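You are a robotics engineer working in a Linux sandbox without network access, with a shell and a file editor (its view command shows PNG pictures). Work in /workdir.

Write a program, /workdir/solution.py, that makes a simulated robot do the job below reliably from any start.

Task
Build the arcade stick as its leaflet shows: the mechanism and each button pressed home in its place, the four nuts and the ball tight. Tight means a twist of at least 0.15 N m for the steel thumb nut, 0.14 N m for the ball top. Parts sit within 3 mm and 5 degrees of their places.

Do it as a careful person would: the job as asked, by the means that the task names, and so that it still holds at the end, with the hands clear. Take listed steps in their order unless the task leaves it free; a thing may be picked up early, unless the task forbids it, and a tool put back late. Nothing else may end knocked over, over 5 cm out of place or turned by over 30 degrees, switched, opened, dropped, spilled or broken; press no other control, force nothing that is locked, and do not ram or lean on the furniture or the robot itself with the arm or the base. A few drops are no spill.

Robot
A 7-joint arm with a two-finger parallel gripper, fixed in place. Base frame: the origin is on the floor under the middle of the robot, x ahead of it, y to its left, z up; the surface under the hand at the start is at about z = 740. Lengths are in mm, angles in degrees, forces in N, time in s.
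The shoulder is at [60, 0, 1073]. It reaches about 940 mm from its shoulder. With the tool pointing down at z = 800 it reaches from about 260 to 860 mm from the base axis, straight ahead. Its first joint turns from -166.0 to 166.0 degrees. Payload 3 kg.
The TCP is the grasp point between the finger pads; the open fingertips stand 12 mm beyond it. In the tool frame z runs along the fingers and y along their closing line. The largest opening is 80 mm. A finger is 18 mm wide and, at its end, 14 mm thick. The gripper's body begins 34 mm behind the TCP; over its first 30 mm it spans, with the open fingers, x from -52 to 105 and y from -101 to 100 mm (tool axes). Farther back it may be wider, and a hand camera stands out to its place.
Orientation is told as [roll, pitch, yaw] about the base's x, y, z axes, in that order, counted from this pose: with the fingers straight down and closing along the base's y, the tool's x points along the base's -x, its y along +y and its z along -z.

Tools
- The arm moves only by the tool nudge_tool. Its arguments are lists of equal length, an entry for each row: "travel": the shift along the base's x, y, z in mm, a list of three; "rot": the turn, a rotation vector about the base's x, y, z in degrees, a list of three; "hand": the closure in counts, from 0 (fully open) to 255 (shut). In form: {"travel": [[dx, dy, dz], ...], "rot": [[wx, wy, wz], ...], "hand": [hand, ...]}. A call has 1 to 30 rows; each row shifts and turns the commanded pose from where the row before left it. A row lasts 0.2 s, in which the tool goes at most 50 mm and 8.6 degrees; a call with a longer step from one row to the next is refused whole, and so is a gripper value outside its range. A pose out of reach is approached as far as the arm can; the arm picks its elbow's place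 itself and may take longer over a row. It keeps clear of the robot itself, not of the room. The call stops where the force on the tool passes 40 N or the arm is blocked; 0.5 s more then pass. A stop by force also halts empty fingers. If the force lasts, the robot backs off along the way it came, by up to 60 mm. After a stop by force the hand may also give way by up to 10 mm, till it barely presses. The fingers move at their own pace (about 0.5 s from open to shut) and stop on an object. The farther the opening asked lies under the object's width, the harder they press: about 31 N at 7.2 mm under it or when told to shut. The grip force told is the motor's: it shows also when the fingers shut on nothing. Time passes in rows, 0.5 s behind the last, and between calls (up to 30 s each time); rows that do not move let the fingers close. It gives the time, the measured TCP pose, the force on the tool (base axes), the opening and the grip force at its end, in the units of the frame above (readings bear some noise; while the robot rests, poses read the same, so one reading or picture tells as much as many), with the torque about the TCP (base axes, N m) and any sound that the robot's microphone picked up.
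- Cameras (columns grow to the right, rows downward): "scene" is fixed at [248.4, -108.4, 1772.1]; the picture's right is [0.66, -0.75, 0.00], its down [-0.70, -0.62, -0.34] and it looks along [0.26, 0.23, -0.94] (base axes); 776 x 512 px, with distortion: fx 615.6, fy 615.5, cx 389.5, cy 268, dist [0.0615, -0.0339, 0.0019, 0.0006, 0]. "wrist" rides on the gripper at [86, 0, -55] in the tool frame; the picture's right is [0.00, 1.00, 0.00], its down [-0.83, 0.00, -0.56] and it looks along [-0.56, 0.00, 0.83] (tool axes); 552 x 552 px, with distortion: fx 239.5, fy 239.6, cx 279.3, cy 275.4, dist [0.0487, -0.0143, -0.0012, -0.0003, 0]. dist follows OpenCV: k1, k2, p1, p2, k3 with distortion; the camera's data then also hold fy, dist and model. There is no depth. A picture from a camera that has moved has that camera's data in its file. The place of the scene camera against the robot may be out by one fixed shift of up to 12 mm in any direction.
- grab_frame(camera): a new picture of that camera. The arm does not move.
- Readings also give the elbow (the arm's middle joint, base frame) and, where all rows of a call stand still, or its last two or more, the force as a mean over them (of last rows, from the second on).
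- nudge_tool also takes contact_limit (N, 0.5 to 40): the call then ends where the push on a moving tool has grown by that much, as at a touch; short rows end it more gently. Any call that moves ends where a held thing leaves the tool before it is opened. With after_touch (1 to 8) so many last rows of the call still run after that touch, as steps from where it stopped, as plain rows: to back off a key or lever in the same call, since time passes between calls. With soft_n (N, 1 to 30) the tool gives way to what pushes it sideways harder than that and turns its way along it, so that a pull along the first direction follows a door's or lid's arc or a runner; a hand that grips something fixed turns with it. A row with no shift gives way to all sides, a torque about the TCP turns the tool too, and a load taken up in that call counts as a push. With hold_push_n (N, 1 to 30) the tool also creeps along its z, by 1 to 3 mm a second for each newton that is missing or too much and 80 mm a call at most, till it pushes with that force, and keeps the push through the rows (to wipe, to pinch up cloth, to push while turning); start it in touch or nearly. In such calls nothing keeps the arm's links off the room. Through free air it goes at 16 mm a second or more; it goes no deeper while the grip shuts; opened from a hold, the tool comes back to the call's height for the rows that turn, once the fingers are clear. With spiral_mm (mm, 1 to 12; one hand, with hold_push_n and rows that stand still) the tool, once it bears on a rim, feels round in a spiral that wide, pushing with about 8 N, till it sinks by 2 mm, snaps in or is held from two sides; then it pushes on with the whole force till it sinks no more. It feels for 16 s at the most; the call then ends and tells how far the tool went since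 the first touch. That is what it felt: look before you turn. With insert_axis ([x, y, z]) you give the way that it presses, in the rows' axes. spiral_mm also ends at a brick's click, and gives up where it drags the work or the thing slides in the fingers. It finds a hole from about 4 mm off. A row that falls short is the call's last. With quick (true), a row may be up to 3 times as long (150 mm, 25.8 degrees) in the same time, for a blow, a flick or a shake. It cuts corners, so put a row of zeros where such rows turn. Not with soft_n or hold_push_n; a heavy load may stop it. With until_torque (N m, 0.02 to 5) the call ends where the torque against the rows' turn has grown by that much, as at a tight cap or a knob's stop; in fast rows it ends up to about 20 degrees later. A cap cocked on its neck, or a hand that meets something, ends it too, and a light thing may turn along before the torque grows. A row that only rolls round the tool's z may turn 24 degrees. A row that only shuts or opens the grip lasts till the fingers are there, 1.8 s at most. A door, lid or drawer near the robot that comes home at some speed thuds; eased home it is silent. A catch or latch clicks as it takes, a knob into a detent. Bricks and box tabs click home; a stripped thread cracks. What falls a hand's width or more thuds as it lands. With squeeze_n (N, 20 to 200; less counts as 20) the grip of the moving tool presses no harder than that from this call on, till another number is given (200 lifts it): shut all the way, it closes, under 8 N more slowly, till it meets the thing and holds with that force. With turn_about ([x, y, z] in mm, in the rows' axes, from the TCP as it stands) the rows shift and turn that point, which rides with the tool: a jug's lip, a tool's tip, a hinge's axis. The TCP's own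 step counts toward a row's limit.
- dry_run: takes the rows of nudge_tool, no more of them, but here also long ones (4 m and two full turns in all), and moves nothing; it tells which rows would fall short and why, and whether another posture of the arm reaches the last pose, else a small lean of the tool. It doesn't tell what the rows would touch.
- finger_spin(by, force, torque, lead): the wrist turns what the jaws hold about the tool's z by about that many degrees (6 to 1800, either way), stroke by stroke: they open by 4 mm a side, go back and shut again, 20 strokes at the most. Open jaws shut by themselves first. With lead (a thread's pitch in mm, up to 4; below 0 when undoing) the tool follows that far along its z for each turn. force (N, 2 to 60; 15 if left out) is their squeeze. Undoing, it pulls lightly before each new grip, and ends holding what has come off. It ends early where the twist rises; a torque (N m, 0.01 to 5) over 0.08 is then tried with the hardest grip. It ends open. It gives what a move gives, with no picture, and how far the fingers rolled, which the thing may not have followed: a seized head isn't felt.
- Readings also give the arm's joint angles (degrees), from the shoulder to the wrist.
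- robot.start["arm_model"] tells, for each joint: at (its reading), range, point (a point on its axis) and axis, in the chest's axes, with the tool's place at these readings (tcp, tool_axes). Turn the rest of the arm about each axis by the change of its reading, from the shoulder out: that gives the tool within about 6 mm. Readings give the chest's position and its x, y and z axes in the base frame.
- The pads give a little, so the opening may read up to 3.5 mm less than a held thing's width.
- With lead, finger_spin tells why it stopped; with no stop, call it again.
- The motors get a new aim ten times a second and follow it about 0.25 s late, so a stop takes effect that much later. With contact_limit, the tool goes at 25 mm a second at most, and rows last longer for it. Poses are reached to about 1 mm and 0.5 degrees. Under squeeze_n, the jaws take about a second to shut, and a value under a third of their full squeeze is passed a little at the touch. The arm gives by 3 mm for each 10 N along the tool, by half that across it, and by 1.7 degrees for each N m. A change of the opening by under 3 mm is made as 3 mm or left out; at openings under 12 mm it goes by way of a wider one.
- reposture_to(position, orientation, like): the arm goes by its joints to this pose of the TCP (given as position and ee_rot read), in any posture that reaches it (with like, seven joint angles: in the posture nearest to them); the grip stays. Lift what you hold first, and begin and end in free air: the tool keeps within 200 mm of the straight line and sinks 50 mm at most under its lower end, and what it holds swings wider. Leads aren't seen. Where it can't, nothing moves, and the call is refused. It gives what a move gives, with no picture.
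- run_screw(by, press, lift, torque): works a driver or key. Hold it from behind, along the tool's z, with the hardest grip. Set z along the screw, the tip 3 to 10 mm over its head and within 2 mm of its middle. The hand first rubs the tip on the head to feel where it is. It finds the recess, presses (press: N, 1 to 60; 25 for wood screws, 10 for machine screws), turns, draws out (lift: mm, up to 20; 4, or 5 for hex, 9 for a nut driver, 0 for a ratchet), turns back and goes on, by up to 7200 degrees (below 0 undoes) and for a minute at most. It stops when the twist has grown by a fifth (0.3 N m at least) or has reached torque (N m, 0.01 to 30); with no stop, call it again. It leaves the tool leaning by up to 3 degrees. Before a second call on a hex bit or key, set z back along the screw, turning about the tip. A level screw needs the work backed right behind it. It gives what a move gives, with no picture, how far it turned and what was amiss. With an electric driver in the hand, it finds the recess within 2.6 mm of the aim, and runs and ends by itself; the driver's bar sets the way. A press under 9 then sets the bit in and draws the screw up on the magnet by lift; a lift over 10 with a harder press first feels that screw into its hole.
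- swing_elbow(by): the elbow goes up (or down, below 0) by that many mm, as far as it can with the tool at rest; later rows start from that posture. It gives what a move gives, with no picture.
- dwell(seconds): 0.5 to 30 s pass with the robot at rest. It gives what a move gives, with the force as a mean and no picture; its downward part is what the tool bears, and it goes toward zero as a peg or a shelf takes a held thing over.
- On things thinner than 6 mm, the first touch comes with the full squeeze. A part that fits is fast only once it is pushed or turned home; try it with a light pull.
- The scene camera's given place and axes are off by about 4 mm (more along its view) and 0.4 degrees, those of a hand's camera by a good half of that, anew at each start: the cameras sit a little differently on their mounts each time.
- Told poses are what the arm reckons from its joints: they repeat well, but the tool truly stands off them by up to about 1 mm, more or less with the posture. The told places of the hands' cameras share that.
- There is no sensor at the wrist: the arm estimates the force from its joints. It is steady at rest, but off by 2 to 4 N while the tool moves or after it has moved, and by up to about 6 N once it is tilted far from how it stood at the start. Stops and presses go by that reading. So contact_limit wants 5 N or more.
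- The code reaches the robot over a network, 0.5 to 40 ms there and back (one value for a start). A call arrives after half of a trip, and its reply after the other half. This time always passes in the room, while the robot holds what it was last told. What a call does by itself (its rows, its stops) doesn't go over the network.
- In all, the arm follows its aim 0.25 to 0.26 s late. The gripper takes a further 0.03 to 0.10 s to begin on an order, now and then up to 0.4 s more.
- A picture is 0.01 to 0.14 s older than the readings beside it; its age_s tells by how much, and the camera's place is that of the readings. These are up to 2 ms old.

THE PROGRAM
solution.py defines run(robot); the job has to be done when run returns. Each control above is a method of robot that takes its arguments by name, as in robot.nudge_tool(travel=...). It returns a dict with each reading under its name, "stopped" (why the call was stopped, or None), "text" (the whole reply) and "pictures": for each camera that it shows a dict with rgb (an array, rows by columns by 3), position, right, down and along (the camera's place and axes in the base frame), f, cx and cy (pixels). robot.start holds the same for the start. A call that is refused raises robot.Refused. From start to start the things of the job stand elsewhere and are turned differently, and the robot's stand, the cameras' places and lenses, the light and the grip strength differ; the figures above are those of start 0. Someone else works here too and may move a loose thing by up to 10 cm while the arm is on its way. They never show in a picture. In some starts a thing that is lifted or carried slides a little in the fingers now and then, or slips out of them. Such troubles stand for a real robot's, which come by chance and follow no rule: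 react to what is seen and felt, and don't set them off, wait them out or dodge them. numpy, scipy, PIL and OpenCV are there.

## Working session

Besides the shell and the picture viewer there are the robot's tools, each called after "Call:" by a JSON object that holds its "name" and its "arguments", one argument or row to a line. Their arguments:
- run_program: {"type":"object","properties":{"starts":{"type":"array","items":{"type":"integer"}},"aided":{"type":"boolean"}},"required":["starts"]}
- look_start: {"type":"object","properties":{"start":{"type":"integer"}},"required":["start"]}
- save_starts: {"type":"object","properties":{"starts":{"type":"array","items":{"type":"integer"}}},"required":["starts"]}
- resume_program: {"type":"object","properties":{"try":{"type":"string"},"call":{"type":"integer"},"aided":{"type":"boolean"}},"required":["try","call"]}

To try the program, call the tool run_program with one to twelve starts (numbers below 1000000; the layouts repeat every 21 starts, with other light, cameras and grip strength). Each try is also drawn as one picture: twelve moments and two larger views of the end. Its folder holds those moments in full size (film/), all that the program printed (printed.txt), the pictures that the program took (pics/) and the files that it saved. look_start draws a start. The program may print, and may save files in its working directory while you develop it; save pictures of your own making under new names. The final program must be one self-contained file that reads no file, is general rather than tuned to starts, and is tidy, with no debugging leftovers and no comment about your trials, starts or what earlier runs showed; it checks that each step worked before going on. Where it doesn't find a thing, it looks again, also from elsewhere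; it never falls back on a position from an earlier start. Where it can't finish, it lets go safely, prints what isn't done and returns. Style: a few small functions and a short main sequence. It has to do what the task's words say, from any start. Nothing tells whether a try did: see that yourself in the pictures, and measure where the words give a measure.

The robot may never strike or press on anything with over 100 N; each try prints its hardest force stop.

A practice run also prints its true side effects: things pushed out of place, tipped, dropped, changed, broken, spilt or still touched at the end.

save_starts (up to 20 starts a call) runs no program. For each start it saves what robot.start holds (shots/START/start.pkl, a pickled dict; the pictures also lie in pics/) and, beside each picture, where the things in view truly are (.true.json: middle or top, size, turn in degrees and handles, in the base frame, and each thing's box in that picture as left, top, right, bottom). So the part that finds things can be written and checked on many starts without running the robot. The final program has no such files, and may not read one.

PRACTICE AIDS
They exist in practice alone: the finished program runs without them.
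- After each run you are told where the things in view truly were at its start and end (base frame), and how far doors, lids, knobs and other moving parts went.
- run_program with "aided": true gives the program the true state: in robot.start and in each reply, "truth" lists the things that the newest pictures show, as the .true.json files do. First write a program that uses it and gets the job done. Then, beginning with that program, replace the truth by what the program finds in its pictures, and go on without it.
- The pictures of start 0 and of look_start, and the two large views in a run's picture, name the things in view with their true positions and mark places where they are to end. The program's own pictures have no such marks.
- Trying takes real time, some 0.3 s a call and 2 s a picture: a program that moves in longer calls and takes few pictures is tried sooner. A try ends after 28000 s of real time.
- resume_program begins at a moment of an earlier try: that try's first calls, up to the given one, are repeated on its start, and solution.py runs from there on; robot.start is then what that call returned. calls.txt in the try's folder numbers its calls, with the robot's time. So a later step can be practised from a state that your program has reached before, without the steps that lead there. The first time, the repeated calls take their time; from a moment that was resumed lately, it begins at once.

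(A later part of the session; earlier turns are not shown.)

```bash
cd /workdir; cat dev/src/10_arm.py dev/src/20_room.py
```

```text
import re
from collections import Counter, namedtuple
from contextlib import suppress
from dataclasses import dataclass
from itertools import islice, product

import cv2
import numpy as np
from scipy.spatial.transform import Rotation

UP = np.array([0.0, 0.0, 1.0])


class Failed(Exception):
    """A step could not be done."""


def turn(vector):
    return Rotation.from_rotvec(vector, degrees=True).as_matrix()


def heading(angle):
    return np.array([np.cos(np.radians(angle)), np.sin(np.radians(angle)), 0.0])


def bearing(vector):
    return np.degrees(np.arctan2(vector[1], vector[0]))


def wrap(angle):
    return (angle + 180.0) % 360.0 - 180.0


def pose_at(point, yaw, pitch=0.0, roll=0.0):
    """A tool pose [x, y, z, roll, pitch, yaw]. The camera trails the heading yaw; pitch > 0 raises it."""
    return np.array([*point, roll, pitch, yaw], float)


def tool_axes(pose):
    return Rotation.from_euler("yxz", pose[[4, 3, 5]], degrees=True).as_matrix() * [-1.0, 1.0, -1.0]


def raised(pose, height):
    return pose + [0, 0, height, 0, 0, 0]


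class Place:
    """A frame: its origin and its axes, as columns. A part's origin is the middle of its foot."""

    def __init__(self, point, axes=np.eye(3)):
        self.point, self.axes = np.array(point, float), axes

    def __matmul__(self, other):
        return Place(self.at(other.point), self.axes @ other.axes)

    def at(self, points):
        return self.point + np.asarray(points) @ self.axes.T

    def inverse(self):
        return Place(-self.point @ self.axes, self.axes.T)

    def moved(self, change, pivot):
        spin = turn(change[3:6])
        return Place(pivot + change[:3] + spin @ (self.point - pivot), spin @ self.axes)

    def tilted_to(self, tilt, pivot):
        """The frame turned about a level line through the pivot till it has this tilt."""
        hinge = heading(bearing(self.axes[:, 2]) + 90)
        return self.moved(np.r_[0, 0, 0, (tilt - self.tilt) * hinge], pivot)

    @property
    def tilt(self):
        return np.degrees(np.arccos(np.clip(self.axes[2, 2], -1, 1)))

    @property
    def yaw(self):
        return bearing(self.axes[:, 0])


def tool_place(pose):
    return Place(pose[:3], tool_axes(pose))


def tool_pose(place):
    pitch, roll, yaw = Rotation.from_matrix(place.axes * [-1.0, 1.0, -1.0]).as_euler("yxz", degrees=True)
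    return pose_at(place.point, yaw, pitch, roll)


class Kinematics:
    """Tells whether the arm reaches a pose (base frame) with room left in its joints."""

    def __init__(self, start):
        model, chest = start["arm_model"], np.array(start["chest position"])
        self.zero = np.array(model["at"])
        self.low, self.high = np.array(model["range"]).T
        self.low[3] = 33.0      # with the elbow any straighter, the arm is as good as stretched
        self.points, self.axes = np.array(model["point"]) + chest, np.array(model["axis"])
        self.tcp, self.tool = np.array(model["tcp"]) + chest, np.array(model["tool_axes"]).T

    def forward(self, joints):
        spin, shift, points, axes = np.eye(3), np.zeros(3), [], []
        steps = turn(self.axes * (joints - self.zero)[:, None])
        for point, axis, step in zip(self.points, self.axes, steps):
            points.append(spin @ point + shift)
            axes.append(spin @ axis)
            spin, shift = spin @ step, shift + spin @ (point - step @ point)
        return spin @ self.tcp + shift, spin @ self.tool, np.array(points), np.array(axes)

    def solve(self, pose):
        """Joint angles, their least distance from a limit, and the wrist's place."""
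        side = bearing(pose[:2] - self.points[0, :2])
        joints = np.array([side, 25.0, 0.0, 115.0, 0.0, 40.0, side - pose[5]])
        for share in (0, 0, 0, 0.2, 0.4, 0.6, 0.8, 1, 1, 1, 1, 1, 1, 1):
            tcp, tool, points, axes = self.forward(joints)
            wanted = tool_axes(pose * [1, 1, 1, share, share, 1])
            error = np.r_[pose[:3] - tcp, 300 * Rotation.from_matrix(wanted @ tool.T).as_rotvec()]
            jacobian = np.vstack([np.cross(axes, tcp - points).T, 300 * axes.T])
            step = np.degrees(jacobian.T @ np.linalg.solve(jacobian @ jacobian.T + 200 * np.eye(6), error))
            joints = joints + step * min(1.0, 30 / (np.abs(step).max() + 1e-9))
            joints[3] = max(joints[3], self.low[3] + (20 if share < 1 else 0))
        room = min((joints - self.low).min(), (self.high - joints).min())
        return joints, (room if np.linalg.norm(error) < 2 else -90.0), points[5]


class Arm:
    """The robot's controls, with all poses in a frame that lies on the table."""

    def __init__(self, robot):
        self.robot, self.kinematics = robot, Kinematics(robot.start)
        self.origin, self.angle = np.array([0.0, 0.0, 740.0]), 0.0
        self.hand, self.heard = 0, []
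        self.note(robot.start)

    def note(self, reply):
        self.reply = reply
        self.heard += re.findall(r"snap|pop|crack|thud", "".join(re.findall(r"heard:.*", reply.get("text", ""))))
        self.pitch, self.roll, yaw = Rotation.from_euler("xyz", reply["ee_rot"], degrees=True).as_euler("yxz", True)
        rough = bearing(reply["position"]) - reply["joint angles"][6]
        self.base_yaw = rough + wrap(yaw - rough)
        return reply

    @property
    def frame(self):
        return turn(self.angle * UP)

    @property
    def table(self):
        return Place(self.origin, self.frame)

    @property
    def pose(self):
        point = (np.array(self.reply["position"]) - self.origin) @ self.frame
        return np.r_[point, self.roll, self.pitch, self.base_yaw - self.angle]

    @property
    def width(self):
        return self.reply["width"]

    def in_base(self, pose):
        return np.r_[self.origin + self.frame @ pose[:3], pose[3:5], pose[5] + self.angle]

    def easy_yaw(self, point):
        """The yaw that leaves the last joint in the middle of its range."""
        return bearing(self.origin + self.frame @ point[:3]) - self.angle + 45.0

    def unwound(self, pose):
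        middle = self.easy_yaw(pose)
        return np.r_[pose[:5], middle + wrap(pose[5] - middle)]

    def reach(self, pose):
        _, room, wrist = self.kinematics.solve(self.in_base(pose))
        return room, (wrist - self.origin) @ self.frame

    def rows(self, travel, rot, **options):
        """Runs rows; True where none of them was stopped."""
        travel, rot = np.array(travel) @ self.frame.T, np.array(rot) @ self.frame.T
        for i in range(0, len(travel), 30):
            part = slice(i, i + 30)
            self.note(self.robot.nudge_tool(travel=travel[part].tolist(), rot=rot[part].tolist(),
                                            hand=[self.hand] * len(travel[part]), **options))
            if self.reply["stopped"]:
                return False
        return True

    def move(self, *poses, step=45.0, **options):
        """Straight lines through the poses, easing into and out of each."""
        path = [self.pose]
        for goal in poses:
            start, change = path[-1], goal - path[-1]
            length = max(np.linalg.norm(change[:3]) / step, np.linalg.norm(change[3:]) / 8.0)
            if np.abs(change).max() < 1 and goal is not poses[-1]:
                continue
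            count = int(np.ceil(length)) + (2 if length > 1.5 and step > 10 else 0)
            weights = np.ones(max(count, 1))
            if count > np.ceil(length):
                weights[[0, -1]] = 0.35
            path += [start + change * share for share in np.cumsum(weights) / weights.sum()]
        axes = [tool_axes(pose) for pose in path]
        rot = [Rotation.from_matrix(b @ a.T).as_rotvec(degrees=True) for a, b in zip(axes, axes[1:])]
        return self.rows(np.diff(np.array(path)[:, :3], axis=0), rot, **options)

    def shift(self, vector, step=20.0, **options):
        count = max(1, int(np.ceil(np.linalg.norm(vector) / step)))
        return self.rows([np.array(vector) / count] * count, np.zeros((count, 3)), **options)

    def settle(self, pose, within=0.35):
        """Takes up the last fraction of a millimetre."""
        for _ in range(5):
            error = pose - self.pose
            if np.linalg.norm(error[:2]) < within and abs(error[2]) < 2 * within and np.abs(error[3:]).max() < 0.3:
                return
            self.move(self.pose + (0.8 if np.abs(error).max() < 1.5 else 1.0) * error)

    def drift(self):
        """How far the joints are from the usual posture, and how far the hand would stray on the way back to it."""
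        pose, joints = self.in_base(self.pose), np.array(self.reply["joint angles"])
        usual = self.kinematics.solve(pose)[0]
        tcp, tool, _, _ = self.kinematics.forward((usual + joints) / 2)
        stray = np.linalg.norm(tcp - pose[:3]) + 110 * Rotation.from_matrix(tool @ tool_axes(pose).T).magnitude()
        return np.abs(usual - joints).max(), stray

    def swivel(self, pose):
        """Turns the upright tool on the spot, and goes back to the usual posture as it does."""
        pose = self.in_base(pose)
        joints, room, _ = self.kinematics.solve(pose)
        if room > 0:
            with suppress(self.robot.Refused):
                self.note(self.robot.reposture_to(position=pose[:3].tolist(), orientation=[0.0, 0.0, wrap(pose[5])],
                                                  like=joints.tolist()))

    def open(self, width, **options):
        self.hand = int(round(255 * (1 - min(width, 80.0) / 80.0)))
        self.shift([0, 0, 0], **options)

    def shut(self, squeeze=200):
        self.open(0.0, squeeze_n=squeeze)
        return self.width


# Heights above the table and places in the kit's frame: origin under the middle of the case,
# x along the case to the right, y towards the leaflet.
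MAT, FLOOR, RIM, TOP = 10.7, 19.5, 63.0, 67.0
FRONT = -230.0      # the table's edge
STUDS = [(-116, -71), (116, -71), (116, 71), (-116, 71)]
STICK = (-70, -4)
BUTTON_HOLES = [("green", 6, -30), ("red", 44, -22), ("yellow", 82, -26), ("red", 6, 10), ("yellow", 44, 18),
                ("blue", 82, 14), ("white", 0, 58), ("white", 38, 58)]


def box_points(low, high, gap=9.0):
    grids = [np.linspace(a, b, max(2, int(np.ceil((b - a) / gap)) + 1)) for a, b in zip(low, high)]
    points = np.stack(np.meshgrid(*grids), -1).reshape(-1, 3)
    return points[((points == low) | (points == high)).any(1)]


HAND = np.vstack([
    box_points((-20, -102, -60), (20, 102, -34), 13), box_points((-22, -102, -100), (22, 102, -70), 22),
    box_points((-52, -46, -90), (-31, 46, -55), 16), box_points((-48, -48, -200), (48, 48, -105), 24),
    box_points((-13, -13, -26), (13, 13, 0), 13) @ turn([0, 34, 0]) + [87, 0, -56]])


def finger_points(width):
    one = np.vstack([box_points((-9, 0, -8), (9, 14, 12), 7), box_points((-10, 8, -22), (10, 22, -8), 10),
                     box_points((-10, 10, -34), (10, 27, -22), 10)]) + [0, width / 2, 0]
    return np.vstack([one, one * [1, -1, 1]])


def block(x, y, half_x, half_y, top, angle=0.0, radius=0.0):
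    """An obstacle that stands on the table: a rectangle grown by a radius."""
    return np.array([x, y, half_x, half_y, top, angle, radius], float)


def post(x, y, radius, top):
    return block(x, y, 0, 0, top, radius=radius)


GROUND = [block(0, 0, 3000, 3000, 0), block(-2.5, -35, 433, 165, MAT), block(291, 20, 116, 55, 21),
          block(0, 0, 130, 85, FLOOR)]
STRAYS = block(0, 0, 3000, 3000, 55)     # as high as a loose part that someone may have moved anywhere
FIXTURES = [*[block(0, y, 130, 5, RIM) for y in (-80.5, 80.5)], *[block(x, 0, 5, 85, RIM) for x in (-125.5, 125.5)],
            *[block(x, y, 13, 13, RIM) for x, y in STUDS], *[post(x, y, 3, 74) for x, y in STUDS],
            post(-70, -40, 3, 30), post(-70, 32, 3, 30), post(14, 0, 6, 33), post(82, 0, 6, 33),
            post(200, -115, 4, 26), post(270, -115, 9, 23), post(270, -115, 5, 32), post(345, -115, 3, 19),
            block(-203, 32, 12, 80, 35), block(-393, 32, 12, 80, 35), block(-335, -140, 30, 20, 23)]


def beside(points, blocks):
    """For each block and point: how far the point is outside the block's ground plan."""
    x, y, half_x, half_y, _, angle, radius = np.array(blocks).T[:, :, None]
    dx, dy, c, s = points[:, 0] - x, points[:, 1] - y, np.cos(np.radians(angle)), np.sin(np.radians(angle))
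    u, v = np.abs(c * dx + s * dy) - half_x, np.abs(c * dy - s * dx) - half_y
    return np.hypot(np.maximum(u, 0), np.maximum(v, 0)) + np.minimum(np.maximum(u, v), 0) - radius


def gaps(points, blocks):
    """Each point's distance from the nearest obstacle, the leaflet included."""
    aside, above = beside(points, blocks), points[:, 2] - np.array(blocks)[:, 4:5]
    distance = np.hypot(np.maximum(aside, 0), np.maximum(above, 0)) + np.minimum(np.maximum(aside, above), 0)
    leaflet = np.maximum.reduce([np.abs(points[:, 0]) - 255, points[:, 2] - 310,
                                 0.91 * (154 - points[:, 1]) + 0.41 * points[:, 2]])
    return np.minimum(distance.min(0), leaflet)
```

```bash
cd /workdir; cat dev/src/30_shapes.py dev/src/35_parts.py dev/src/40_sight.py
```

```text
# Ranges of hue, saturation and brightness, measured against the picture's white.
COLOURS = {
    "red": (-16, 16, 0.62, 2, 0.10, 9), "yellow": (40, 66, 0.58, 2, 0.30, 9), "green": (100, 170, 0.42, 2, 0.10, 9),
    "blue": (215, 250, 0.66, 2, 0.12, 9), "white": (-400, 400, -1, 0.24, 0.55, 9), "black": (-400, 400, -1, 0.52, -1, 0.44),
    "steel": (-400, 400, -1, 0.30, 0.33, 9), "dark": (-400, 400, -1, 0.40, -1, 0.62), "mat": (188, 216, 0.28, 0.72, 0.25, 9),
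    "pink": (-35, 2, 0.22, 0.62, 0.40, 9), "wood": (24, 50, 0.28, 0.85, 0.25, 9)}
SHADES = list(COLOURS)


def unit(vectors):
    return vectors / (np.linalg.norm(vectors, axis=-1, keepdims=True) + 1e-12)


def table(*columns):
    return np.hstack([np.broadcast_to(column, (len(columns[0]), np.shape(column)[-1])) for column in columns])


def stations(start, end, gap):
    count = max(1, int(round(np.linalg.norm(np.subtract(end, start)) / gap)))
    return start + (np.arange(count)[:, None] + 0.5) / count * np.subtract(end, start)


class Shape:
    """A part's looks in its own frame. Rows of faces: point, normal, area, colour. Rows of edges: point,
    direction, the normals on both sides, and 1 where the edge shows even within the outline."""

    def __init__(self, faces=(), edges=(), solids=()):
        self.faces = np.vstack([np.zeros((0, 8)), *faces])
        self.edges = np.vstack([np.zeros((0, 13)), *edges])
        self.solids = list(solids)

    def __add__(self, other):
        return Shape([self.faces, other.faces], [self.edges, other.edges], self.solids + other.solids)

    def above(self, height):
        return Shape([self.faces[self.faces[:, 2] >= height]], [self.edges[self.edges[:, 2] >= height]], self.solids)

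    def in_sight(self, points, eye):
        way = points[:, None] + np.arange(0, 60, 1.9)[:, None] * unit(eye - points)[:, None]
        return ~np.any([solid(way).any(1) for solid in self.solids] + [np.zeros(len(points))], axis=0)

    def faces_from(self, eye, count):
        facing = (unit(eye - self.faces[:, :3]) * self.faces[:, 3:6]).sum(1)
        share = np.cumsum(np.maximum(facing - 0.15, 0) * self.faces[:, 6])
        faces = self.faces[np.searchsorted(share, stations([0], share[-1:], share[-1] / count + 1e-9)[:, 0])]
        return faces[self.in_sight(faces[:, :3] + 0.5 * faces[:, 3:6], eye)]

    def edges_from(self, eye, count):
        sight = eye - self.edges[:, :3]
        one, other = (sight * self.edges[:, 6:9]).sum(1) > 0, (sight * self.edges[:, 9:12]).sum(1) > 0
        edges = self.edges[(one != other) | (one & (self.edges[:, 12] > 0))]
        edges = edges[np.linspace(0, len(edges) - 1, min(count, len(edges))).astype(int)]
        return edges[self.in_sight(edges[:, :3] + 0.7 * unit(edges[:, 6:9] + edges[:, 9:12]), eye)]


def lathe(*profile):
    """A round solid. The profile runs from the foot outwards and up: (radius, height, colour from there on)."""
    corners, faces, edges = np.array([corner[:2] for corner in profile], float), [], []
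    steps = unit(np.diff(corners, axis=0))
    normals = steps[:, ::-1] * [1, -1]

    def swept(pair, count, offset=0.0):
        angles = np.radians((np.arange(count) + offset) * 360 / count)
        return np.c_[pair[0] * np.cos(angles), pair[0] * np.sin(angles), np.full(count, pair[1])]

    for i, (radius, _, colour) in enumerate(profile[:-1]):
        before, count = profile[i - 1][2] if i else None, int(radius * 3) + 12
        if radius and (colour or before):
            edges.append(table(swept(corners[i], count), np.cross(UP, swept((1, 0), count)),
                               swept(normals[i - 1], count), swept(normals[i], count), [colour != before]))
        for spot in stations(corners[i], corners[i + 1], 2.0) if colour else []:
            faces.append(table(swept(spot, 47), swept(normals[i], 47), [spot[0] * 0.27, SHADES.index(colour)]))
            edges.append(table(swept(spot, 47), swept(steps[i], 47), swept(normals[i], 47, -0.5),
                               swept(normals[i], 47, 0.5), [0]))
    section = cv2.fillPoly(np.zeros((512, 128), np.uint8), [np.int32(corners * 4 + [0, 4])], 1)
    return Shape(faces, edges, [lambda p: section[np.clip(p[..., 2] * 4 + 4, 0, 511).astype(int),
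                                                  np.minimum(np.hypot(p[..., 0], p[..., 1]) * 4, 127).astype(int)]])


def slab(half_x, half_y, bottom, top, colour=None, x=0.0, y=0.0, gap=2.5):
    """A box whose outline shows, and its faces where they have a colour."""
    middle, half = np.array([x, y, (top + bottom) / 2]), np.array([half_x, half_y, (top - bottom) / 2])
    faces, edges = [], []
    for a, b, c in (np.roll(np.eye(3), i, 0) for i in range(3)):
        for u, v in ((b, c), (-b, c), (b, -c), (-b, -c)):
            corner = middle + half * (u + v)
            edges.append(table(stations(corner - 0.92 * half * a, corner + 0.92 * half * a, gap), a, u, v, [0]))
        grid = (stations(-half * b, half * b, gap)[:, None] + stations(-half * c, half * c, gap)).reshape(-1, 3)
        for side in (a, -a) if colour else ():
            faces.append(table(middle + grid + half * side, side, [gap ** 2, SHADES.index(colour)]))
    return Shape(faces, edges, [lambda p: (np.abs(p - middle) < half).all(-1)])


def drawn(corners, height, colour=None, gap=2.5, closed=True):
    """A line that shows on a level face, with the colour that it encloses."""
    corners = np.c_[corners, np.full(len(corners), height)]
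    sides = list(zip(corners, np.roll(corners, -1, 0)))[:None if closed else -1]
    middle = corners.mean(0)
    faces = [table(middle + 0.5 * (corners - middle), UP, [30.0, SHADES.index(colour)])] if colour else []
    return Shape(faces, [table(stations(a, b, gap), unit(b - a), UP, UP, [1]) for a, b in sides])


def ring(x, y, radius, height):
    corners = [heading(angle)[:2] for angle in np.linspace(0, 360, int(radius * 2) + 10, endpoint=False)]
    return drawn([x, y] + 1.01 * radius * np.array(corners), height, gap=9.0)


def patch(x, y, half_x, half_y, height, colour, gap):
    """A level face of one colour."""
    grid = stations([-half_x, 0, 0], [half_x, 0, 0], gap)[:, None] + stations([0, -half_y, 0], [0, half_y, 0], gap)
    return Shape([table(grid.reshape(-1, 3) + [x, y, height], UP, [10.0, SHADES.index(colour)])])


def button_shape(colour, body, flange):
    switch = lathe((0, 6, "black"), (3.5, 6, None), (0, 8.5, None)).faces
    switch[:, 6] *= 8       # it alone tells the underside from the top, so it counts for more than its size
    return Shape([switch]) + lathe(
        (0, 8.5, None), (body - 1.3, 8.5, colour), (body, 10.5, colour), (body, 25.5, colour), (flange, 25.5, colour),
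        (flange, 28.9, colour), (flange - 1.1, 30, colour), (body - 2.1, 30, colour), (body - 2.1, 34, colour), (0, 34, None))


def ball_shape():
    arc = [(17.5 * np.sin(a), 15.5 - 17.5 * np.cos(a), "red") for a in np.radians(np.linspace(27.7, 180, 18))]
    return lathe((0, 0, "red"), *arc)


def panel_shape():
    shape = slab(136, 93, 0, 4, "dark", gap=7.0) + ring(-70, -4, 11, 4)
    for x, y in STUDS:
        shape += ring(x, y, 3.75, 4)
    for colour, x, y in BUTTON_HOLES:
        shape += ring(x, y, 12.3 if colour == "white" else 15.3, 4)
    for angle in range(0, 360, 45):
        arrow = np.array([(29.2, -5.4, 0), (41.1, 0, 0), (29.2, 5.4, 0)]) @ turn(angle * UP).T
        shape += drawn(arrow[:, :2] + [-70, -4], 4, "white", gap=4.0)
    return shape


def case_shape():
    shape = patch(0, 0, 60, 30, FLOOR, "dark", 15)
    for side in (1, -1):
        shape += patch(0, side * 80.5, 125, 1, RIM, "wood", 5) + patch(side * 125.5, 0, 1, 80, RIM, "wood", 5)
        for x, y in ((126, 85.2), (98, 75.7)):
            shape += drawn([(-x, side * y), (x, side * y)], RIM, gap=5.0, closed=False)
        for x, y in ((130.2, 81), (120.7, 53)):
            shape += drawn([(side * x, -y), (side * x, y)], RIM, gap=5.0, closed=False)
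    return shape


KIT = (patch(0, -150, 420, 40, MAT, "mat", 25) + patch(290, 105, 130, 20, MAT, "mat", 25)
       + patch(291, 20, 110, 50, 21, "pink", 15) + patch(-298, 32, 125, 85, 39, "dark", 30)
       + patch(0, -80, 125, 1, RIM, "wood", 12) + patch(0, 80, 125, 1, RIM, "wood", 12))
CASE = case_shape()


def attitudes(tilt, step, spin=0.0, sweep=360):
    """The axes of a part at this tilt, all the way round."""
    return [turn(angle * UP) @ turn([0, tilt, 0]) @ turn(spin * UP) for angle in range(0, sweep, step)]


@dataclass(eq=False)
class Part:
    name: str
    colour: str
    shape: Shape
    grip: tuple             # where the TCP takes it from above
    width: float            # what the fingers hold there
    lying: float = 90.0     # its tilt when it lies on its side
    waist: float = None     # the height on its axis at which it is taken when it doesn't stand
    perch: float = None     # the height of the stand on which it comes
    yaws: tuple = None      # the tool's yaws that suit it; any, for a round part
    rests: list = None      # the attitudes in which it can lie
    reversible: bool = False
    spare: float = 12.0     # how much wider the fingers open
    squeeze: float = 200.0

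    def __post_init__(self):
        self.body = np.vstack([self.shape.edges[::len(self.shape.edges) // 150 + 1, :3], [0, 0, 0]])
        self.height, self.radius = self.body[:, 2].max(), np.hypot(*self.body[:, :2].T).max()
        faces = self.shape.faces[self.shape.faces[:, 7] == SHADES.index(self.colour)]
        self.middle = np.average(faces[:, :3], axis=0, weights=faces[:, 6]) * UP
        if self.rests is None:
            self.rests = [np.eye(3)] + (attitudes(90, 15, sweep=180) if self.reversible else
                                        [turn([180, 0, 0])] + attitudes(self.lying, 20))

    def resting(self, axes, point, height):
        foot = point - axes @ self.middle
        return Place([*foot[:2], height - (self.body @ axes[2]).min()], axes)

    def blocks(self, place):
        """The obstacles that it makes: its upper part, and all of it up to there."""
        points = place.at(self.body)
        top, result = points[:, 2].max(), []
        split = top - 0.5 * np.ptp(points[:, 2])
        for layer, height in ((points[points[:, 2] >= split], top), (points, split)):
            (x, y), sides, angle = cv2.minAreaRect(np.float32(layer[:, :2]))
            radius = min(sides) / 2 * (0.1 if self.yaws else max(0.3, abs(place.axes[2, 2])))
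            result.append(block(x, y, sides[0] / 2 - radius, sides[1] / 2 - radius, height, angle, radius))
        return result


MECHANISM = Part(
    "joystick mechanism", "black",
    slab(45, 25.7, 0, 2.4) + slab(24.5, 24.3, 2.4, 30, "black") + ring(36, 0, 2.8, 2.4) + ring(-36, 0, 2.8, 2.4)
    + lathe((0, 30, None), (14.5, 30, "steel"), (14.5, 35, "steel"), (4.5, 35, "steel"), (4.5, 77, None),
            (3, 77, "steel"), (3, 84, None), (0, 84, None)),
    (0, 0, 62), 9, lying=95, waist=57, yaws=(0, 90, 180, 270), spare=20,
    rests=attitudes(0, 10, sweep=180) + attitudes(95, 10, spin=90) + attitudes(116, 15))
BOARD = Part(
    "encoder board", "green",
    slab(42, 23, 0, 1.6, "green") + slab(7.3, 8, 1.6, 13, "steel") + ring(34, 0, 2.6, 1.6) + ring(-34, 0, 2.6, 1.6)
    + slab(31, 2.3, 1.6, 7.5, "steel", y=19) + slab(31, 2.3, 1.6, 7.5, "steel", y=-19),
    (0, 0, 16.5), 16, perch=23, yaws=(90, 270), rests=attitudes(0, 6, sweep=180))
PANEL = Part("control panel", "dark", panel_shape(), (6, -67.7, 6), 50.6, perch=35, yaws=(180,), spare=11, rests=attitudes(0, 3))
NUT = Part("thumb nut", "steel", lathe((3, 0, None), (10, 0, None), (10, 11, "steel"), (3, 11, None), (3, 0, None)),
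           (0, 0, 15), 20, waist=5.5, reversible=True, squeeze=20)
BUTTONS = {colour: Part(colour + " button", colour, button_shape(colour, body, flange), (0, 0, 34), 2 * flange,
                        lying=84, waist=25, perch=13)
           for colours, body, flange in ((("red", "yellow", "green", "blue"), 14.5, 16.4), (["white"], 11.5, 13.8))
           for colour in colours}
SLEEVE = Part("shaft sleeve", "black", lathe((0, 0, "black"), (6.5, 0, "black"), (6.5, 40, "black"), (0, 40, None)),
              (0, 0, 38), 13, waist=30, reversible=True)
WASHER = Part("dust washer", "white", lathe((7, 0, "white"), (19, 0, None), (19, 2, "white"), (7, 2, None), (7, 0, None)),
              (0, 0, 9), 38, perch=23, rests=[np.eye(3)], reversible=True)
BALL = Part("ball top", "red", ball_shape(), (0, 0, 18.5), 35, waist=15.5, rests=[np.eye(3)])


class View:
    """A picture with its camera. The mount corrects the told place of the camera, in the camera's own axes."""

    def __init__(self, picture, frame, mount=np.zeros(6), hand=None):
        axes = Rotation.from_matrix(np.array([picture[key] for key in ("right", "down", "along")]).T).as_matrix()
        self.camera = frame.inverse() @ Place(picture["position"], axes) @ Place(mount[:3], turn(mount[3:]))
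        self.focus, self.middle = np.array([picture["f"], picture["fy"]]), np.array([picture["cx"], picture["cy"]])
        self.distortion, self.size = picture["dist"], np.array(picture["rgb"].shape[1::-1])
        self.image = cv2.GaussianBlur(picture["rgb"].astype(np.float32), (0, 0), 0.6)
        self.free = np.pad(np.ones(self.size[::-1] - 8, np.uint8), 4)
        white = self.image[self.image.sum(2) >= np.median(self.image.sum(2))]
        if hand:
            white = self.cover(*hand)
        self.image *= 200 / np.median(white, axis=0)
        self.shades = self.classify()

    def cover(self, tool, width):
        """Rules out what the gripper hides; gives the pixels of its white body."""
        body = self.project(tool.at([13, 0, -35]))[1].astype(int)
        self.free[body - 5:] = 0
        for side in (1, -1):
            for low, high in (((-10, -1, -9), (10, 16, 13)), ((-11, 6, -22), (11, 25, -6)), ((-11, 8, -35), (11, 33, -20))):
                corners = (box_points(low, high, 99) + [0, width / 2, 0]) * [1, side, 1]
                cv2.fillConvexPoly(self.free, cv2.convexHull(np.int32(self.project(tool.at(corners)))), 0)
        return self.image[body + 15:].reshape(-1, 3)

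    def classify(self):
        hue, saturation, brightness = cv2.split(cv2.cvtColor(self.image / 200, cv2.COLOR_RGB2HSV))
        measures = ((hue + 60) % 360 - 60, 8.0), (saturation * np.minimum(1, brightness / 0.2), 0.14), (brightness, 0.14)
        return np.stack([np.prod([np.clip(np.minimum(value - low, high - value) / soft + 0.5, 0, 1)
                                  for (value, soft), low, high in zip(measures, limits[::2], limits[1::2])], axis=0)
                         for limits in COLOURS.values()], axis=-1)

    def project(self, points, mount=None):
        camera = self.camera if mount is None else self.camera @ Place(mount[:3], turn(mount[3:]))
        local = (points - camera.point) @ camera.axes
        x, y = np.moveaxis(local[..., :2] / np.maximum(local[..., 2:], 1e-3), -1, 0)
        k1, k2, p1, p2, k3 = self.distortion
        square = np.minimum(x * x + y * y, 3)
        gain = 1 + square * (k1 + square * (k2 + square * k3)) + 2 * (p1 * y + p2 * x)
        return np.clip(np.stack([x * gain + p2 * square, y * gain + p1 * square], -1) * self.focus + self.middle, -9e3, 9e3)

    def cells(self, pixels):
        return tuple(np.moveaxis(np.clip(pixels + 0.5, 0, self.size - 1).astype(int)[..., ::-1], -1, 0))

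    def eye(self, place):
        return place.inverse().at(self.camera.point)

    def across(self, points, directions):
        """Pixels of edge points, the edges' normals in the picture, and pixels per millimetre there."""
        pixels = self.project(points)
        normals = unit(self.project(points + 0.1 * directions) - pixels)[..., ::-1] * [1, -1]
        return pixels, normals, self.focus[0] / np.abs((points - self.camera.point) @ self.camera.axes[:, 2]).clip(20)

    def find_edges(self, points, directions, reach):
        """The edges next to those expected: their pixels, normals and clearness; NaN where none can be seen."""
        pixels, normals, scale = self.across(points, directions)
        reach = max(2.0, reach * np.median(scale))
        offsets = np.arange(-reach - 1.5, reach + 1.6, 0.25)
        probes = np.float32(pixels[:, None] + offsets[:, None] * normals[:, None])
        profile = cv2.remap(self.image, probes, None, cv2.INTER_LINEAR)
        slope, offsets = np.linalg.norm(profile[:, 4:] - profile[:, :-4], axis=-1), offsets[4:-4]
        left, here, right = slope[:, :-4], slope[:, 2:-2], slope[:, 4:]
        peaks = here * ((here >= slope[:, 1:-3]) & (here >= slope[:, 3:-1]))
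        best = np.arange(len(points)), np.argmax(peaks * np.exp(-0.5 * (offsets / reach) ** 2), 1)
        offset = offsets[best[1]] + np.clip((left - right) / (4 * (left + right - 2 * here) - 1e-6), -0.5, 0.5)[best]
        clearness = np.where(self.free[self.cells(pixels)], np.clip((peaks[best] - 3) / 14, 0, 1), np.nan)
        return pixels + offset[:, None] * normals, normals, clearness


def colour_match(shape, view, place, shifts, count=90):
    """For each shift of the place: the summed match of the faces' colours, and the number of them in view."""
    faces = shape.faces_from(view.eye(place), count)
    cells = view.cells(view.project(place.at(faces[:, :3]) + shifts[:, None]))
    return np.array([(view.shades[(*cells, faces[:, 7].astype(int))] * view.free[cells]).sum(1), view.free[cells].sum(1)])


def edge_match(shape, view, place, shifts, slack, count=90):
    edges = shape.edges_from(view.eye(place), count)
    points = place.at(edges[:, :3])
    _, normals, scale = view.across(points, edges[:, 3:6] @ place.axes.T)
    pixels, aside = view.project(points + shifts[:, None]), normals * np.maximum(1.2, slack * scale)[:, None]
    step = view.image[view.cells(pixels + aside)] - view.image[view.cells(pixels - aside)]
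    contrast, free = np.abs(step).sum(-1), view.free[view.cells(pixels)]
    return np.array([(free * contrast / (contrast + 45)).sum(1), free.sum(1)])


def stands_out(shape, views, place):
    """How far the shape's outline parts it from what lies around it, from 0 to 1."""
    total = sum(edge_match(Shape([], [shape.edges * np.r_[np.ones(12), 0]], shape.solids), view, place, np.zeros((1, 3)), 2.5)
                for view in views)[:, 0]
    return 1.3 * total[0] / (total[1] + 5)


def rough_match(shape, views, place, shifts, slack):
    colours = sum(colour_match(shape, view, place, shifts) for view in views)
    edges = sum(edge_match(shape, view, place, shifts, slack) for view in views)
    return (colours[0] / (colours[1] + 15) + edges[0] / (edges[1] + 15)) / 2


def search(shape, views, places, span, step, keep=1):
    """Slides each of the places over a level grid; gives those that match best, each at its best spot."""
    line = np.arange(-span, span + 0.1, step)
    shifts = np.array([(x, y, 0.0) for x in line for y in line if np.hypot(x, y) <= 1.1 * span])
    matches = np.array([rough_match(shape, views, place, shifts, 0.6 * step) for place in places])
    return [Place(places[i].point + shifts[matches[i].argmax()], places[i].axes) for i in np.argsort(-matches.max(1))[:keep]]


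def fit(shape, views, place, slack, reaches=(3.0, 2.0, 1.2, 1.0), count=260):
    """Moves a place till the shape's edges lie on those in the pictures. The slack tells how far it is likely to be
    out: shifts, turns, and six more numbers to correct the mount too. Gives place, match (0 to 1) and mount."""
    slack, change = np.r_[slack, np.zeros(12 - len(slack))], np.zeros(12)
    pivot, basis = place.at(shape.edges[:, :3].mean(0)), np.diag(slack)[slack > 0]
    for reach in reaches:
        now, seen = place.moved(change, pivot), []
        for view in views:
            edges = shape.edges_from(view.eye(now), count)
            if len(edges):
                seen.append((view, edges[:, :3], *view.find_edges(now.at(edges[:, :3]), edges[:, 3:6] @ now.axes.T, reach)))
        clearness = np.concatenate([row[4] for row in seen] + [[]])
        if np.isfinite(clearness).sum() < 12:
            return place, 0.0, change[6:]

        def misfit(trial):
            return np.concatenate([((view.project(place.moved(trial, pivot).at(points), trial[6:]) - found) * normals).sum(1)
                                   for view, points, found, normals, _ in seen])

        start = error = misfit(change)
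        slopes = np.array([(misfit(change + 1e-3 * row) - start) * 1e3 for row in basis]).T
        for softness in np.array([2.0, 1.0, 0.6, 0.5, 0.5]) * max(reach, 1.0):
            weights = np.nan_to_num(clearness) / (1 + (error / softness) ** 2) * 100 / np.isfinite(clearness).sum()
            step = -np.linalg.solve(slopes.T * weights @ slopes + np.eye(len(basis)),
                                    slopes.T @ (weights * start) + change[slack > 0] / slack[slack > 0])
            error = start + slopes @ step
        change = change + step @ basis
    place = place.moved(change, pivot)
    colours = sum(colour_match(shape, view, place, np.zeros((1, 3)), 300) for view in views)[:, 0]
    return place, (colours[0] / (colours[1] + 8) + np.nanmean(clearness / (1 + (error / 1.2) ** 4))) / 2, change[6:]
```

```bash
cd /workdir; cat dev/src/50_bench.py dev/src/60_finding.py
```

```text
Thing = namedtuple("Thing", "part place")


class Bench:
    """The arm at the kit, with what it knows of the parts: loose, in the hand, built in, and still wanted."""

    def __init__(self, robot):
        self.robot, self.arm, self.mount = robot, Arm(robot), np.zeros(6)
        self.loose, self.held, self.built, self.wanted = [], None, [], [step.part for step in STEPS]
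        self.as_seen = None     # where the camera saw the held part in the hand
        self.placed = []        # the part that was let go at its seat, till it is known to be home

    def look(self, frame=Place([0, 0, 0])):
        picture, tool = self.robot.grab_frame(camera="wrist")["pictures"]["wrist"], tool_place(self.arm.pose)
        return View(picture, self.arm.table @ frame, self.mount, (frame.inverse() @ tool, self.arm.width))

    def structure(self):
        return FIXTURES + [b for thing in self.built + self.placed for b in thing.part.blocks(thing.place)]

    def floors(self):
        return GROUND + [thing.part.blocks(thing.place)[0] for thing in self.built if thing.part is PANEL]

    def ground(self, points, margin=0.0):
        floors = np.array(self.floors())
        return np.where(beside(np.atleast_2d(points), floors) < margin, floors[:, 4:5], 0).max(0)

    def obstacles(self, without=None):
        return self.structure() + [b for thing in self.loose if thing is not without for b in thing.part.blocks(thing.place)]

    def clearance(self, pose, width, blocks, load=None):
        """The room that the hand, its fingers and its load have at this pose."""
        points = np.vstack([HAND, finger_points(width), *([load.place.at(load.part.body)] if load else [])])
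        return gaps(tool_place(pose).at(points), blocks).min()

    def reaches(self, pose):
        room, wrist = self.arm.reach(self.arm.unwound(pose))
        return room > 3 and gaps(wrist[None], GROUND + self.obstacles())[0] > 75

    def free_above(self, pose, room):
        """The lowest pose over this one that leaves the hand and its load so much room."""
        blocks = GROUND + self.obstacles()
        poses = (raised(pose, rise) for rise in range(0, 300, 5))
        return next((p for p in poses if self.clearance(p, self.arm.width, blocks, self.held) > room), raised(pose, 300))

    def crossing(self, *poses):
        """The poses, raised to the least height at which the hand gets along them."""
        blocks = GROUND + self.obstacles() + [STRAYS] * int(np.linalg.norm((poses[-1] - poses[0])[:2]) > 40)
        way = np.vstack([np.linspace(a, b, int(max(np.linalg.norm((b - a)[:2]) / 15, np.abs(b - a)[3:].max() / 8)) + 2)
                         for a, b in zip(poses, poses[1:])])
        height = way[:, 2].max()
        for pose in way:
            while self.clearance(raised(pose, height - pose[2]), self.arm.width, blocks, self.held) < 10 and height < 500:
                height += 8
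        return [raised(pose, height - pose[2]) for pose in poses]

    def travel(self, goal):
        """Up, across and down to the goal, no higher than the things in the way demand."""
        arm, start, goal = self.arm, self.arm.pose, self.arm.unwound(goal)
        upright = np.abs(goal[3:5]).max() < 5
        swivel = upright and np.abs(start[3:5]).max() < 5 and abs(goal[5] - start[5]) > 50
        carried = np.r_[goal[:5], start[5] + arm.easy_yaw(goal) - arm.easy_yaw(start)] if swivel else goal
        above_start, across, above_goal = self.crossing(start, carried, goal)
        self.go(above_start, across)
        angle, stray = arm.drift()
        if swivel or (upright and angle > 12):
            if stray > 3:
                self.go(self.free_above(arm.pose, 10 + 1.5 * stray))
            arm.swivel(raised(above_goal, arm.pose[2] - above_goal[2]))
        self.go(above_goal, goal)
        if np.linalg.norm((arm.pose - goal)[:3]) > 3 or np.abs(arm.pose - goal)[3:].max() > 2:
            arm.settle(goal)
        if np.linalg.norm((arm.pose - goal)[:3]) > 3 or np.abs(arm.pose - goal)[3:].max() > 2:
            raise Failed("a pose was out of reach")

    def go(self, *poses):
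        if np.abs(np.array(poses) - self.arm.pose).max() > 1 and not self.arm.move(*poses):
            raise Failed(f"a move was stopped: {self.arm.reply['stopped']}")

    def viewpoint(self, point, yaw, height):
        """A free pose above the point, drawn towards the robot where the arm is too short; None if there is none."""
        blocks, inward = GROUND + self.obstacles(), unit((self.arm.table.inverse().point - point) * [1, 1, 0])
        for pull in (0, 25, 50, 75, 100, 130):
            for rise in (0, 15, 30, 45, 60, 80):
                pose = pose_at(point + pull * inward + (height + rise) * UP, yaw)
                if self.clearance(pose, 80, blocks) > 12:
                    break
            if self.reaches(pose) and self.clearance(pose, 80, blocks) > 12:
                return pose
        return None

    def look_from(self, poses):
        views = []
        for pose in poses:
            if pose is not None:
                self.travel(pose)
                views.append(self.look())
        return views

    def look_round(self, point, height, without=None, turns=(0, 180), skew=0.0):
        """Pictures of a point from several sides, with as little as possible in the way."""
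        blocks, options = self.obstacles(without), []
        middle = self.arm.easy_yaw(point) - 45 + skew
        for offset in (-90, -60, -120, -30, -150, 0):
            poses = [self.viewpoint(point, middle + offset + angle, height) for angle in turns]
            lines = [stations(point, tool_place(pose).at([86, 0, -55]), 8.0) for pose in poses if pose is not None]
            options.append((sum(100 + min(12, gaps(line[2:], blocks).min()) for line in lines), poses))
            if options[-1][0] >= 112 * len(turns):
                break
        poses = [self.arm.unwound(pose) for pose in max(options, key=lambda option: option[0])[1] if pose is not None]
        poses.sort(key=lambda pose: pose[5] * np.sign(middle - self.arm.pose[5] + 1e-6))
        return self.look_from(poses)

    def lay_frame(self, place):
        self.arm.origin, self.arm.angle = self.arm.table.at(place.point * [1, 1, 0]), self.arm.angle + place.yaw


def glimpse_kit(bench):
    """Lays the frame roughly on the kit, as the scene camera shows it; moves the arm aside if that fails."""
    arm = bench.arm
    for swing in (0, -40, 80, -120):
        pose = arm.pose
        arm.move(*[np.r_[turn(angle * UP) @ pose[:3], pose[3:] + [0, 0, angle]] for angle in np.linspace(0, swing, 4)[1:]])
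        views = [View(bench.robot.grab_frame(camera="scene")["pictures"]["scene"], arm.table), bench.look()]
        place, = search(KIT, views[:1], [Place([250, 0, 0], axes) for axes in attitudes(0, 8)], 800, 32)
        place, = search(KIT, views, [Place(place.point, turn((place.yaw + a) * UP)) for a in range(-8, 9)], 48, 6)
        if rough_match(KIT, views, place, np.zeros((1, 3)), 1)[0] > 0.25:
            return bench.lay_frame(place)
    raise Failed("the kit is not to be seen")


def measure_kit(bench):
    """Lays the frame exactly on the case, and learns from the case's rim how the hand's camera sits."""
    for yaw in (90, 30, 150):
        views = bench.look_from([bench.viewpoint(np.zeros(3), yaw, 250)])
        place, = search(CASE, views, [Place([0, 0, 0], turn(angle * UP)) for angle in range(-8, 9)], 72, 4)
        place, match, _ = fit(CASE, views, place, (9, 9, 0, 0, 0, 3))
        if match > 0.5:
            bench.lay_frame(place)
            break
    else:
        raise Failed("the case is not to be seen")
    yaws = bench.arm.easy_yaw(np.zeros(3)) // 90 * 90 + np.array([-90, 0, 90, 180])
    views = bench.look_from([bench.viewpoint(np.zeros(3), yaw, 125 if yaw % 180 else 195) for yaw in yaws])
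    seen = np.array([fit(CASE, [view], search(CASE, [view], [Place([0, 0, 0])], 18, 1.5)[0], (3, 3, 3, 0, 0, 1))[0].point
                     for view in views])
    middle = seen.mean(0) * [1, 1, 0]
    offset = np.mean([(middle - point) @ view.camera.axes for point, view in zip(seen, views)], axis=0)
    for view in views:
        view.camera = view.camera @ Place(offset)
    place, match, mount = fit(CASE, views, Place(middle), (5, 5, 0, 0, 0, 2, 3, 3, 3, 0.5, 0.5, 0.5),
                              (3.0, 2.0, 1.2, 1.0, 1.0))
    if match < 0.6:
        raise Failed("the case could not be measured")
    bench.mount = mount + np.r_[offset, 0, 0, 0]
    bench.lay_frame(place)


def showing(bench, views, point, count=3):
    """The nearest of the views that show the point."""
    blocks = bench.structure()
    views = [view for view in views if view.free[view.cells(view.project(point))]
             and gaps(stations(point, view.camera.point, 6.0)[2:], blocks).min() > 0]
    return sorted(views, key=lambda view: np.linalg.norm(view.camera.point - point))[:count]


def colour_map(bench, views, part, covers):
    """The table from above, at the part's height: its points, how far they show the part's colour, and which of
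    them are seen at all. The covers, and what they hide, are left out."""
    x, y = np.meshgrid(np.arange(-540, 640, 3.0), np.arange(FRONT, 330, 3.0))
    points = np.c_[x.ravel(), y.ravel(), x.ravel()]
    points[:, 2] = np.maximum(bench.ground(points), part.perch or 0) + min(0.55 * part.height, 30)
    total, weights = 0.0, 1e-12
    for view in views:
        cells, rays = view.cells(view.project(points)), view.camera.point - points
        weight = view.free[cells] / np.square(rays).sum(1) ** 1.5
        weight *= points[:, 1] - rays[:, 1] * points[:, 2] / rays[:, 2] > FRONT
        for cover in covers:
            for height in (MAT, cover[4]):
                weight *= beside(points + rays * (height - points[:, 2:]) / rays[:, 2:], [cover])[0] > 2
        total, weights = total + weight * view.shades[(*cells, SHADES.index(part.colour))], weights + weight
    known = (weights > 1e-9) & ((np.abs(points[:, 0]) > 250) | (points[:, 1] < 180))
    return points.reshape(*x.shape, 3), np.float32(known * total / weights).reshape(x.shape), np.float32(known).reshape(x.shape)


def blobs(bench, views, part, covers):
    """The points at which there is a patch of the part's colour and size, the clearest first."""
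    points, shade, known = colour_map(bench, views, part, covers)
    size = np.clip(0.5 * part.radius, 6, 60 if part is PANEL else 14) / 3
    inner, outer = (cv2.GaussianBlur(shade, (0, 0), blur) / (cv2.GaussianBlur(known, (0, 0), blur) + 0.2)
                    for blur in (size, 2.2 * size))
    response = inner - outer
    peaks = (response == cv2.dilate(response, np.ones((9, 9)))) & (response > 0.03)
    return (point for point in points[peaks][np.argsort(-response[peaks])] if showing(bench, views, point))


def turned_ball(views, place):
    """The ball's place, turned by its dark hole or the flat in its outline. It is upright if neither shows."""
    ways = np.array([turn(137.508 * k * UP) @ [np.sqrt(1 - z * z), 0, z] for k, z in enumerate(np.linspace(-1, 1, 2000))])
    votes = np.zeros(len(ways))
    for view in views:
        centre = fit(BALL.shape, [view], place, (2, 2, 2), (2.0, 1.0))[0].at([0, 0, 15.5])
        towards, near = unit(view.camera.point - centre), 17.5 / np.linalg.norm(view.camera.point - centre)
        outward = turn(np.arange(0, 360, 5)[:, None] * towards) @ unit(np.cross(towards, [1, 0, 0]))
        tangents, outward = np.cross(towards, outward), np.sqrt(1 - near ** 2) * outward + near * towards
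        found, normals, clearness = view.find_edges(centre + 17.5 * outward, tangents, 2.5)
        whole, inside = view.project(centre + 17.5 * outward), view.project(centre + 16.5 * outward)
        dent = np.nan_to_num(clearness) * ((found - whole) * normals).sum(1) / ((inside - whole) * normals).sum(1)
        closeness = np.maximum(ways @ outward.T, 0.1)
        nearest = closeness.max(1, keepdims=True)
        cut = np.maximum(0, 17.5 - 17.5 * np.cos(np.maximum(0, 0.483 - np.arccos(nearest))) * nearest / closeness)
        votes += (cut * (2 * np.clip(dent - np.median(dent), -0.3, 2.5) - cut)).sum(1)
        facing, red = ways @ towards > 0.35, view.image[view.cells(view.project(centre + 15.5 * ways))][:, 0]
        votes += facing * 15 * np.clip(3 - 6 * red / np.median(red[facing]), -0.5, 1.5)
    log('   ball votes', round(votes.max(), 1))
    axis = -ways[votes > 0.9 * votes.max()].mean(0) if votes.max() > 5 else UP
    return Place(place.at([0, 0, 15.5]) - 15.5 * unit(axis), Rotation.align_vectors(unit(axis), UP)[0].as_matrix())


def supports(bench, part, point):
    """The heights on which a part may rest there."""
    return {bench.ground(point, margin)[0] for margin in (-8, 8)} | ({part.perch} - {None})


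def locate(bench, part, views, point, span):
    """How a part lies with its middle near the point, and how well that matches the pictures."""
    heights, step, fits = supports(bench, part, point), max(2.0, span / 7), []
    for place in search(part.shape, views, [part.resting(axes, point, h) for axes in part.rests for h in heights], span, step, 4):
        if step > 3:
            turned = [place.moved(np.r_[0, 0, 0, 0, 0, angle], place.at(part.middle)) for angle in (-6, -3, 0, 3, 6)]
            place, = search(part.shape, views, turned, 1.5 * step, step / 4)
        place, match, _ = fit(part.shape, views, place, (4, 4, 1.5, 2, 2, 4))
        fits.append((Thing(part, place), (2 * match + stands_out(part.shape, views, place)) / 3))
    return max(fits, key=lambda result: result[1])


def overlap(one, other):
    """Whether two things would take up the same room."""
    return any(beside(a.place.at([a.part.middle]), b.part.blocks(b.place)).min() < 3 for a, b in ((one, other), (other, one)))


def sort_out(bench, views, parts, covers):
    """Finds the parts in the views; where several would fit in one place, the best match has it."""
    missing, found = Counter(parts), []
    for part in missing:
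        alike = sum(number for other, number in missing.items() if other.colour == part.colour)
        alike += sum(thing.part.colour == part.colour for thing in bench.built)
        for point in islice(blobs(bench, views, part, covers), alike + 3):
            found.append(locate(bench, part, showing(bench, views, point), point, 8 + 0.45 * part.radius))
    things, taken = [], [thing for thing in bench.built if not thing.part.yaws]
    for thing, match in sorted(found, key=lambda result: -result[1]):
        FOUND.append((thing, match))
        if match > 0.64 and missing[thing.part] and not any(overlap(thing, other) for other in things + taken):
            missing[thing.part] -= 1
            things.append(thing)
    return things


def stock_in(bench, views):
    covers = [] if any(thing.part is PANEL for thing in bench.built) else [block(0, 0, 130, 85, RIM)]
    things = sort_out(bench, views, [part for part in bench.wanted if part is PANEL], covers)
    covers += [PANEL.blocks(thing.place)[0] for thing in things]
    return things + sort_out(bench, views, [part for part in bench.wanted if part is not PANEL], covers)


def take_stock(bench):
    """Looks the table over for all parts that are still wanted."""
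    views = [view for x, y in ((-290, -50), (0, -30), (330, 0)) for view in bench.look_round(np.array([x, y, 80.0]), 150)]
    bench.loose = stock_in(bench, views)
    log('stock', len(bench.loose), 'missing', [p.name for p in Counter(bench.wanted) - Counter(t.part for t in bench.loose)])


def rested(bench, thing, views):
    """The thing at the tilt and height at which it must be if it lies freely, where it shows about those."""
    part, place = thing
    tilt = min({Place([0, 0, 0], axes).tilt for axes in part.rests}, key=lambda rest: abs(rest - place.tilt))
    if part is BALL:
        place = turned_ball(views, place)
    elif abs(tilt - place.tilt) < (2 if part.yaws else 6):
        place = fit(part.shape, views, place.tilted_to(tilt, place.at(part.middle)), (2, 2, 2, 0, 0, 3), (1.2, 1.0))[0]
    gap = min((place.at(part.body)[:, 2].min() - h for h in supports(bench, part, place.at(part.middle))), key=abs)
    if abs(gap) < 2.5:
        place = Place(-gap * UP) @ place
    if part.reversible and place.tilt > 120:
        place = place @ Place(part.height * UP, turn([180, 0, 0]))
    return Thing(part, place)


def examine(bench, part):
    """The nearest loose part of this kind, measured from close by."""
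    for _ in range(4):
        things = [thing for thing in bench.loose if thing.part is part]
        if things:
            thing = min(things, key=lambda t: np.linalg.norm(t.place.point - bench.arm.pose[:3]))
            point = thing.place.at(part.middle)
            views = bench.look_round(point, 58 + 0.55 * part.radius, thing, (0, 90, 180, 270) if part is BALL else (0, 180))
            seen, match = locate(bench, part, views, point, 12)
            log('  examine', part.name, round(match, 2), len(views), show(seen.place), seen.place.at(part.middle) - point)
            if match > 0.62:
                seen = rested(bench, seen, views)
                bench.loose = [seen if other is thing else other for other in bench.loose]
                return seen
        take_stock(bench)
    raise Failed(f"no {part.name} was found")
```

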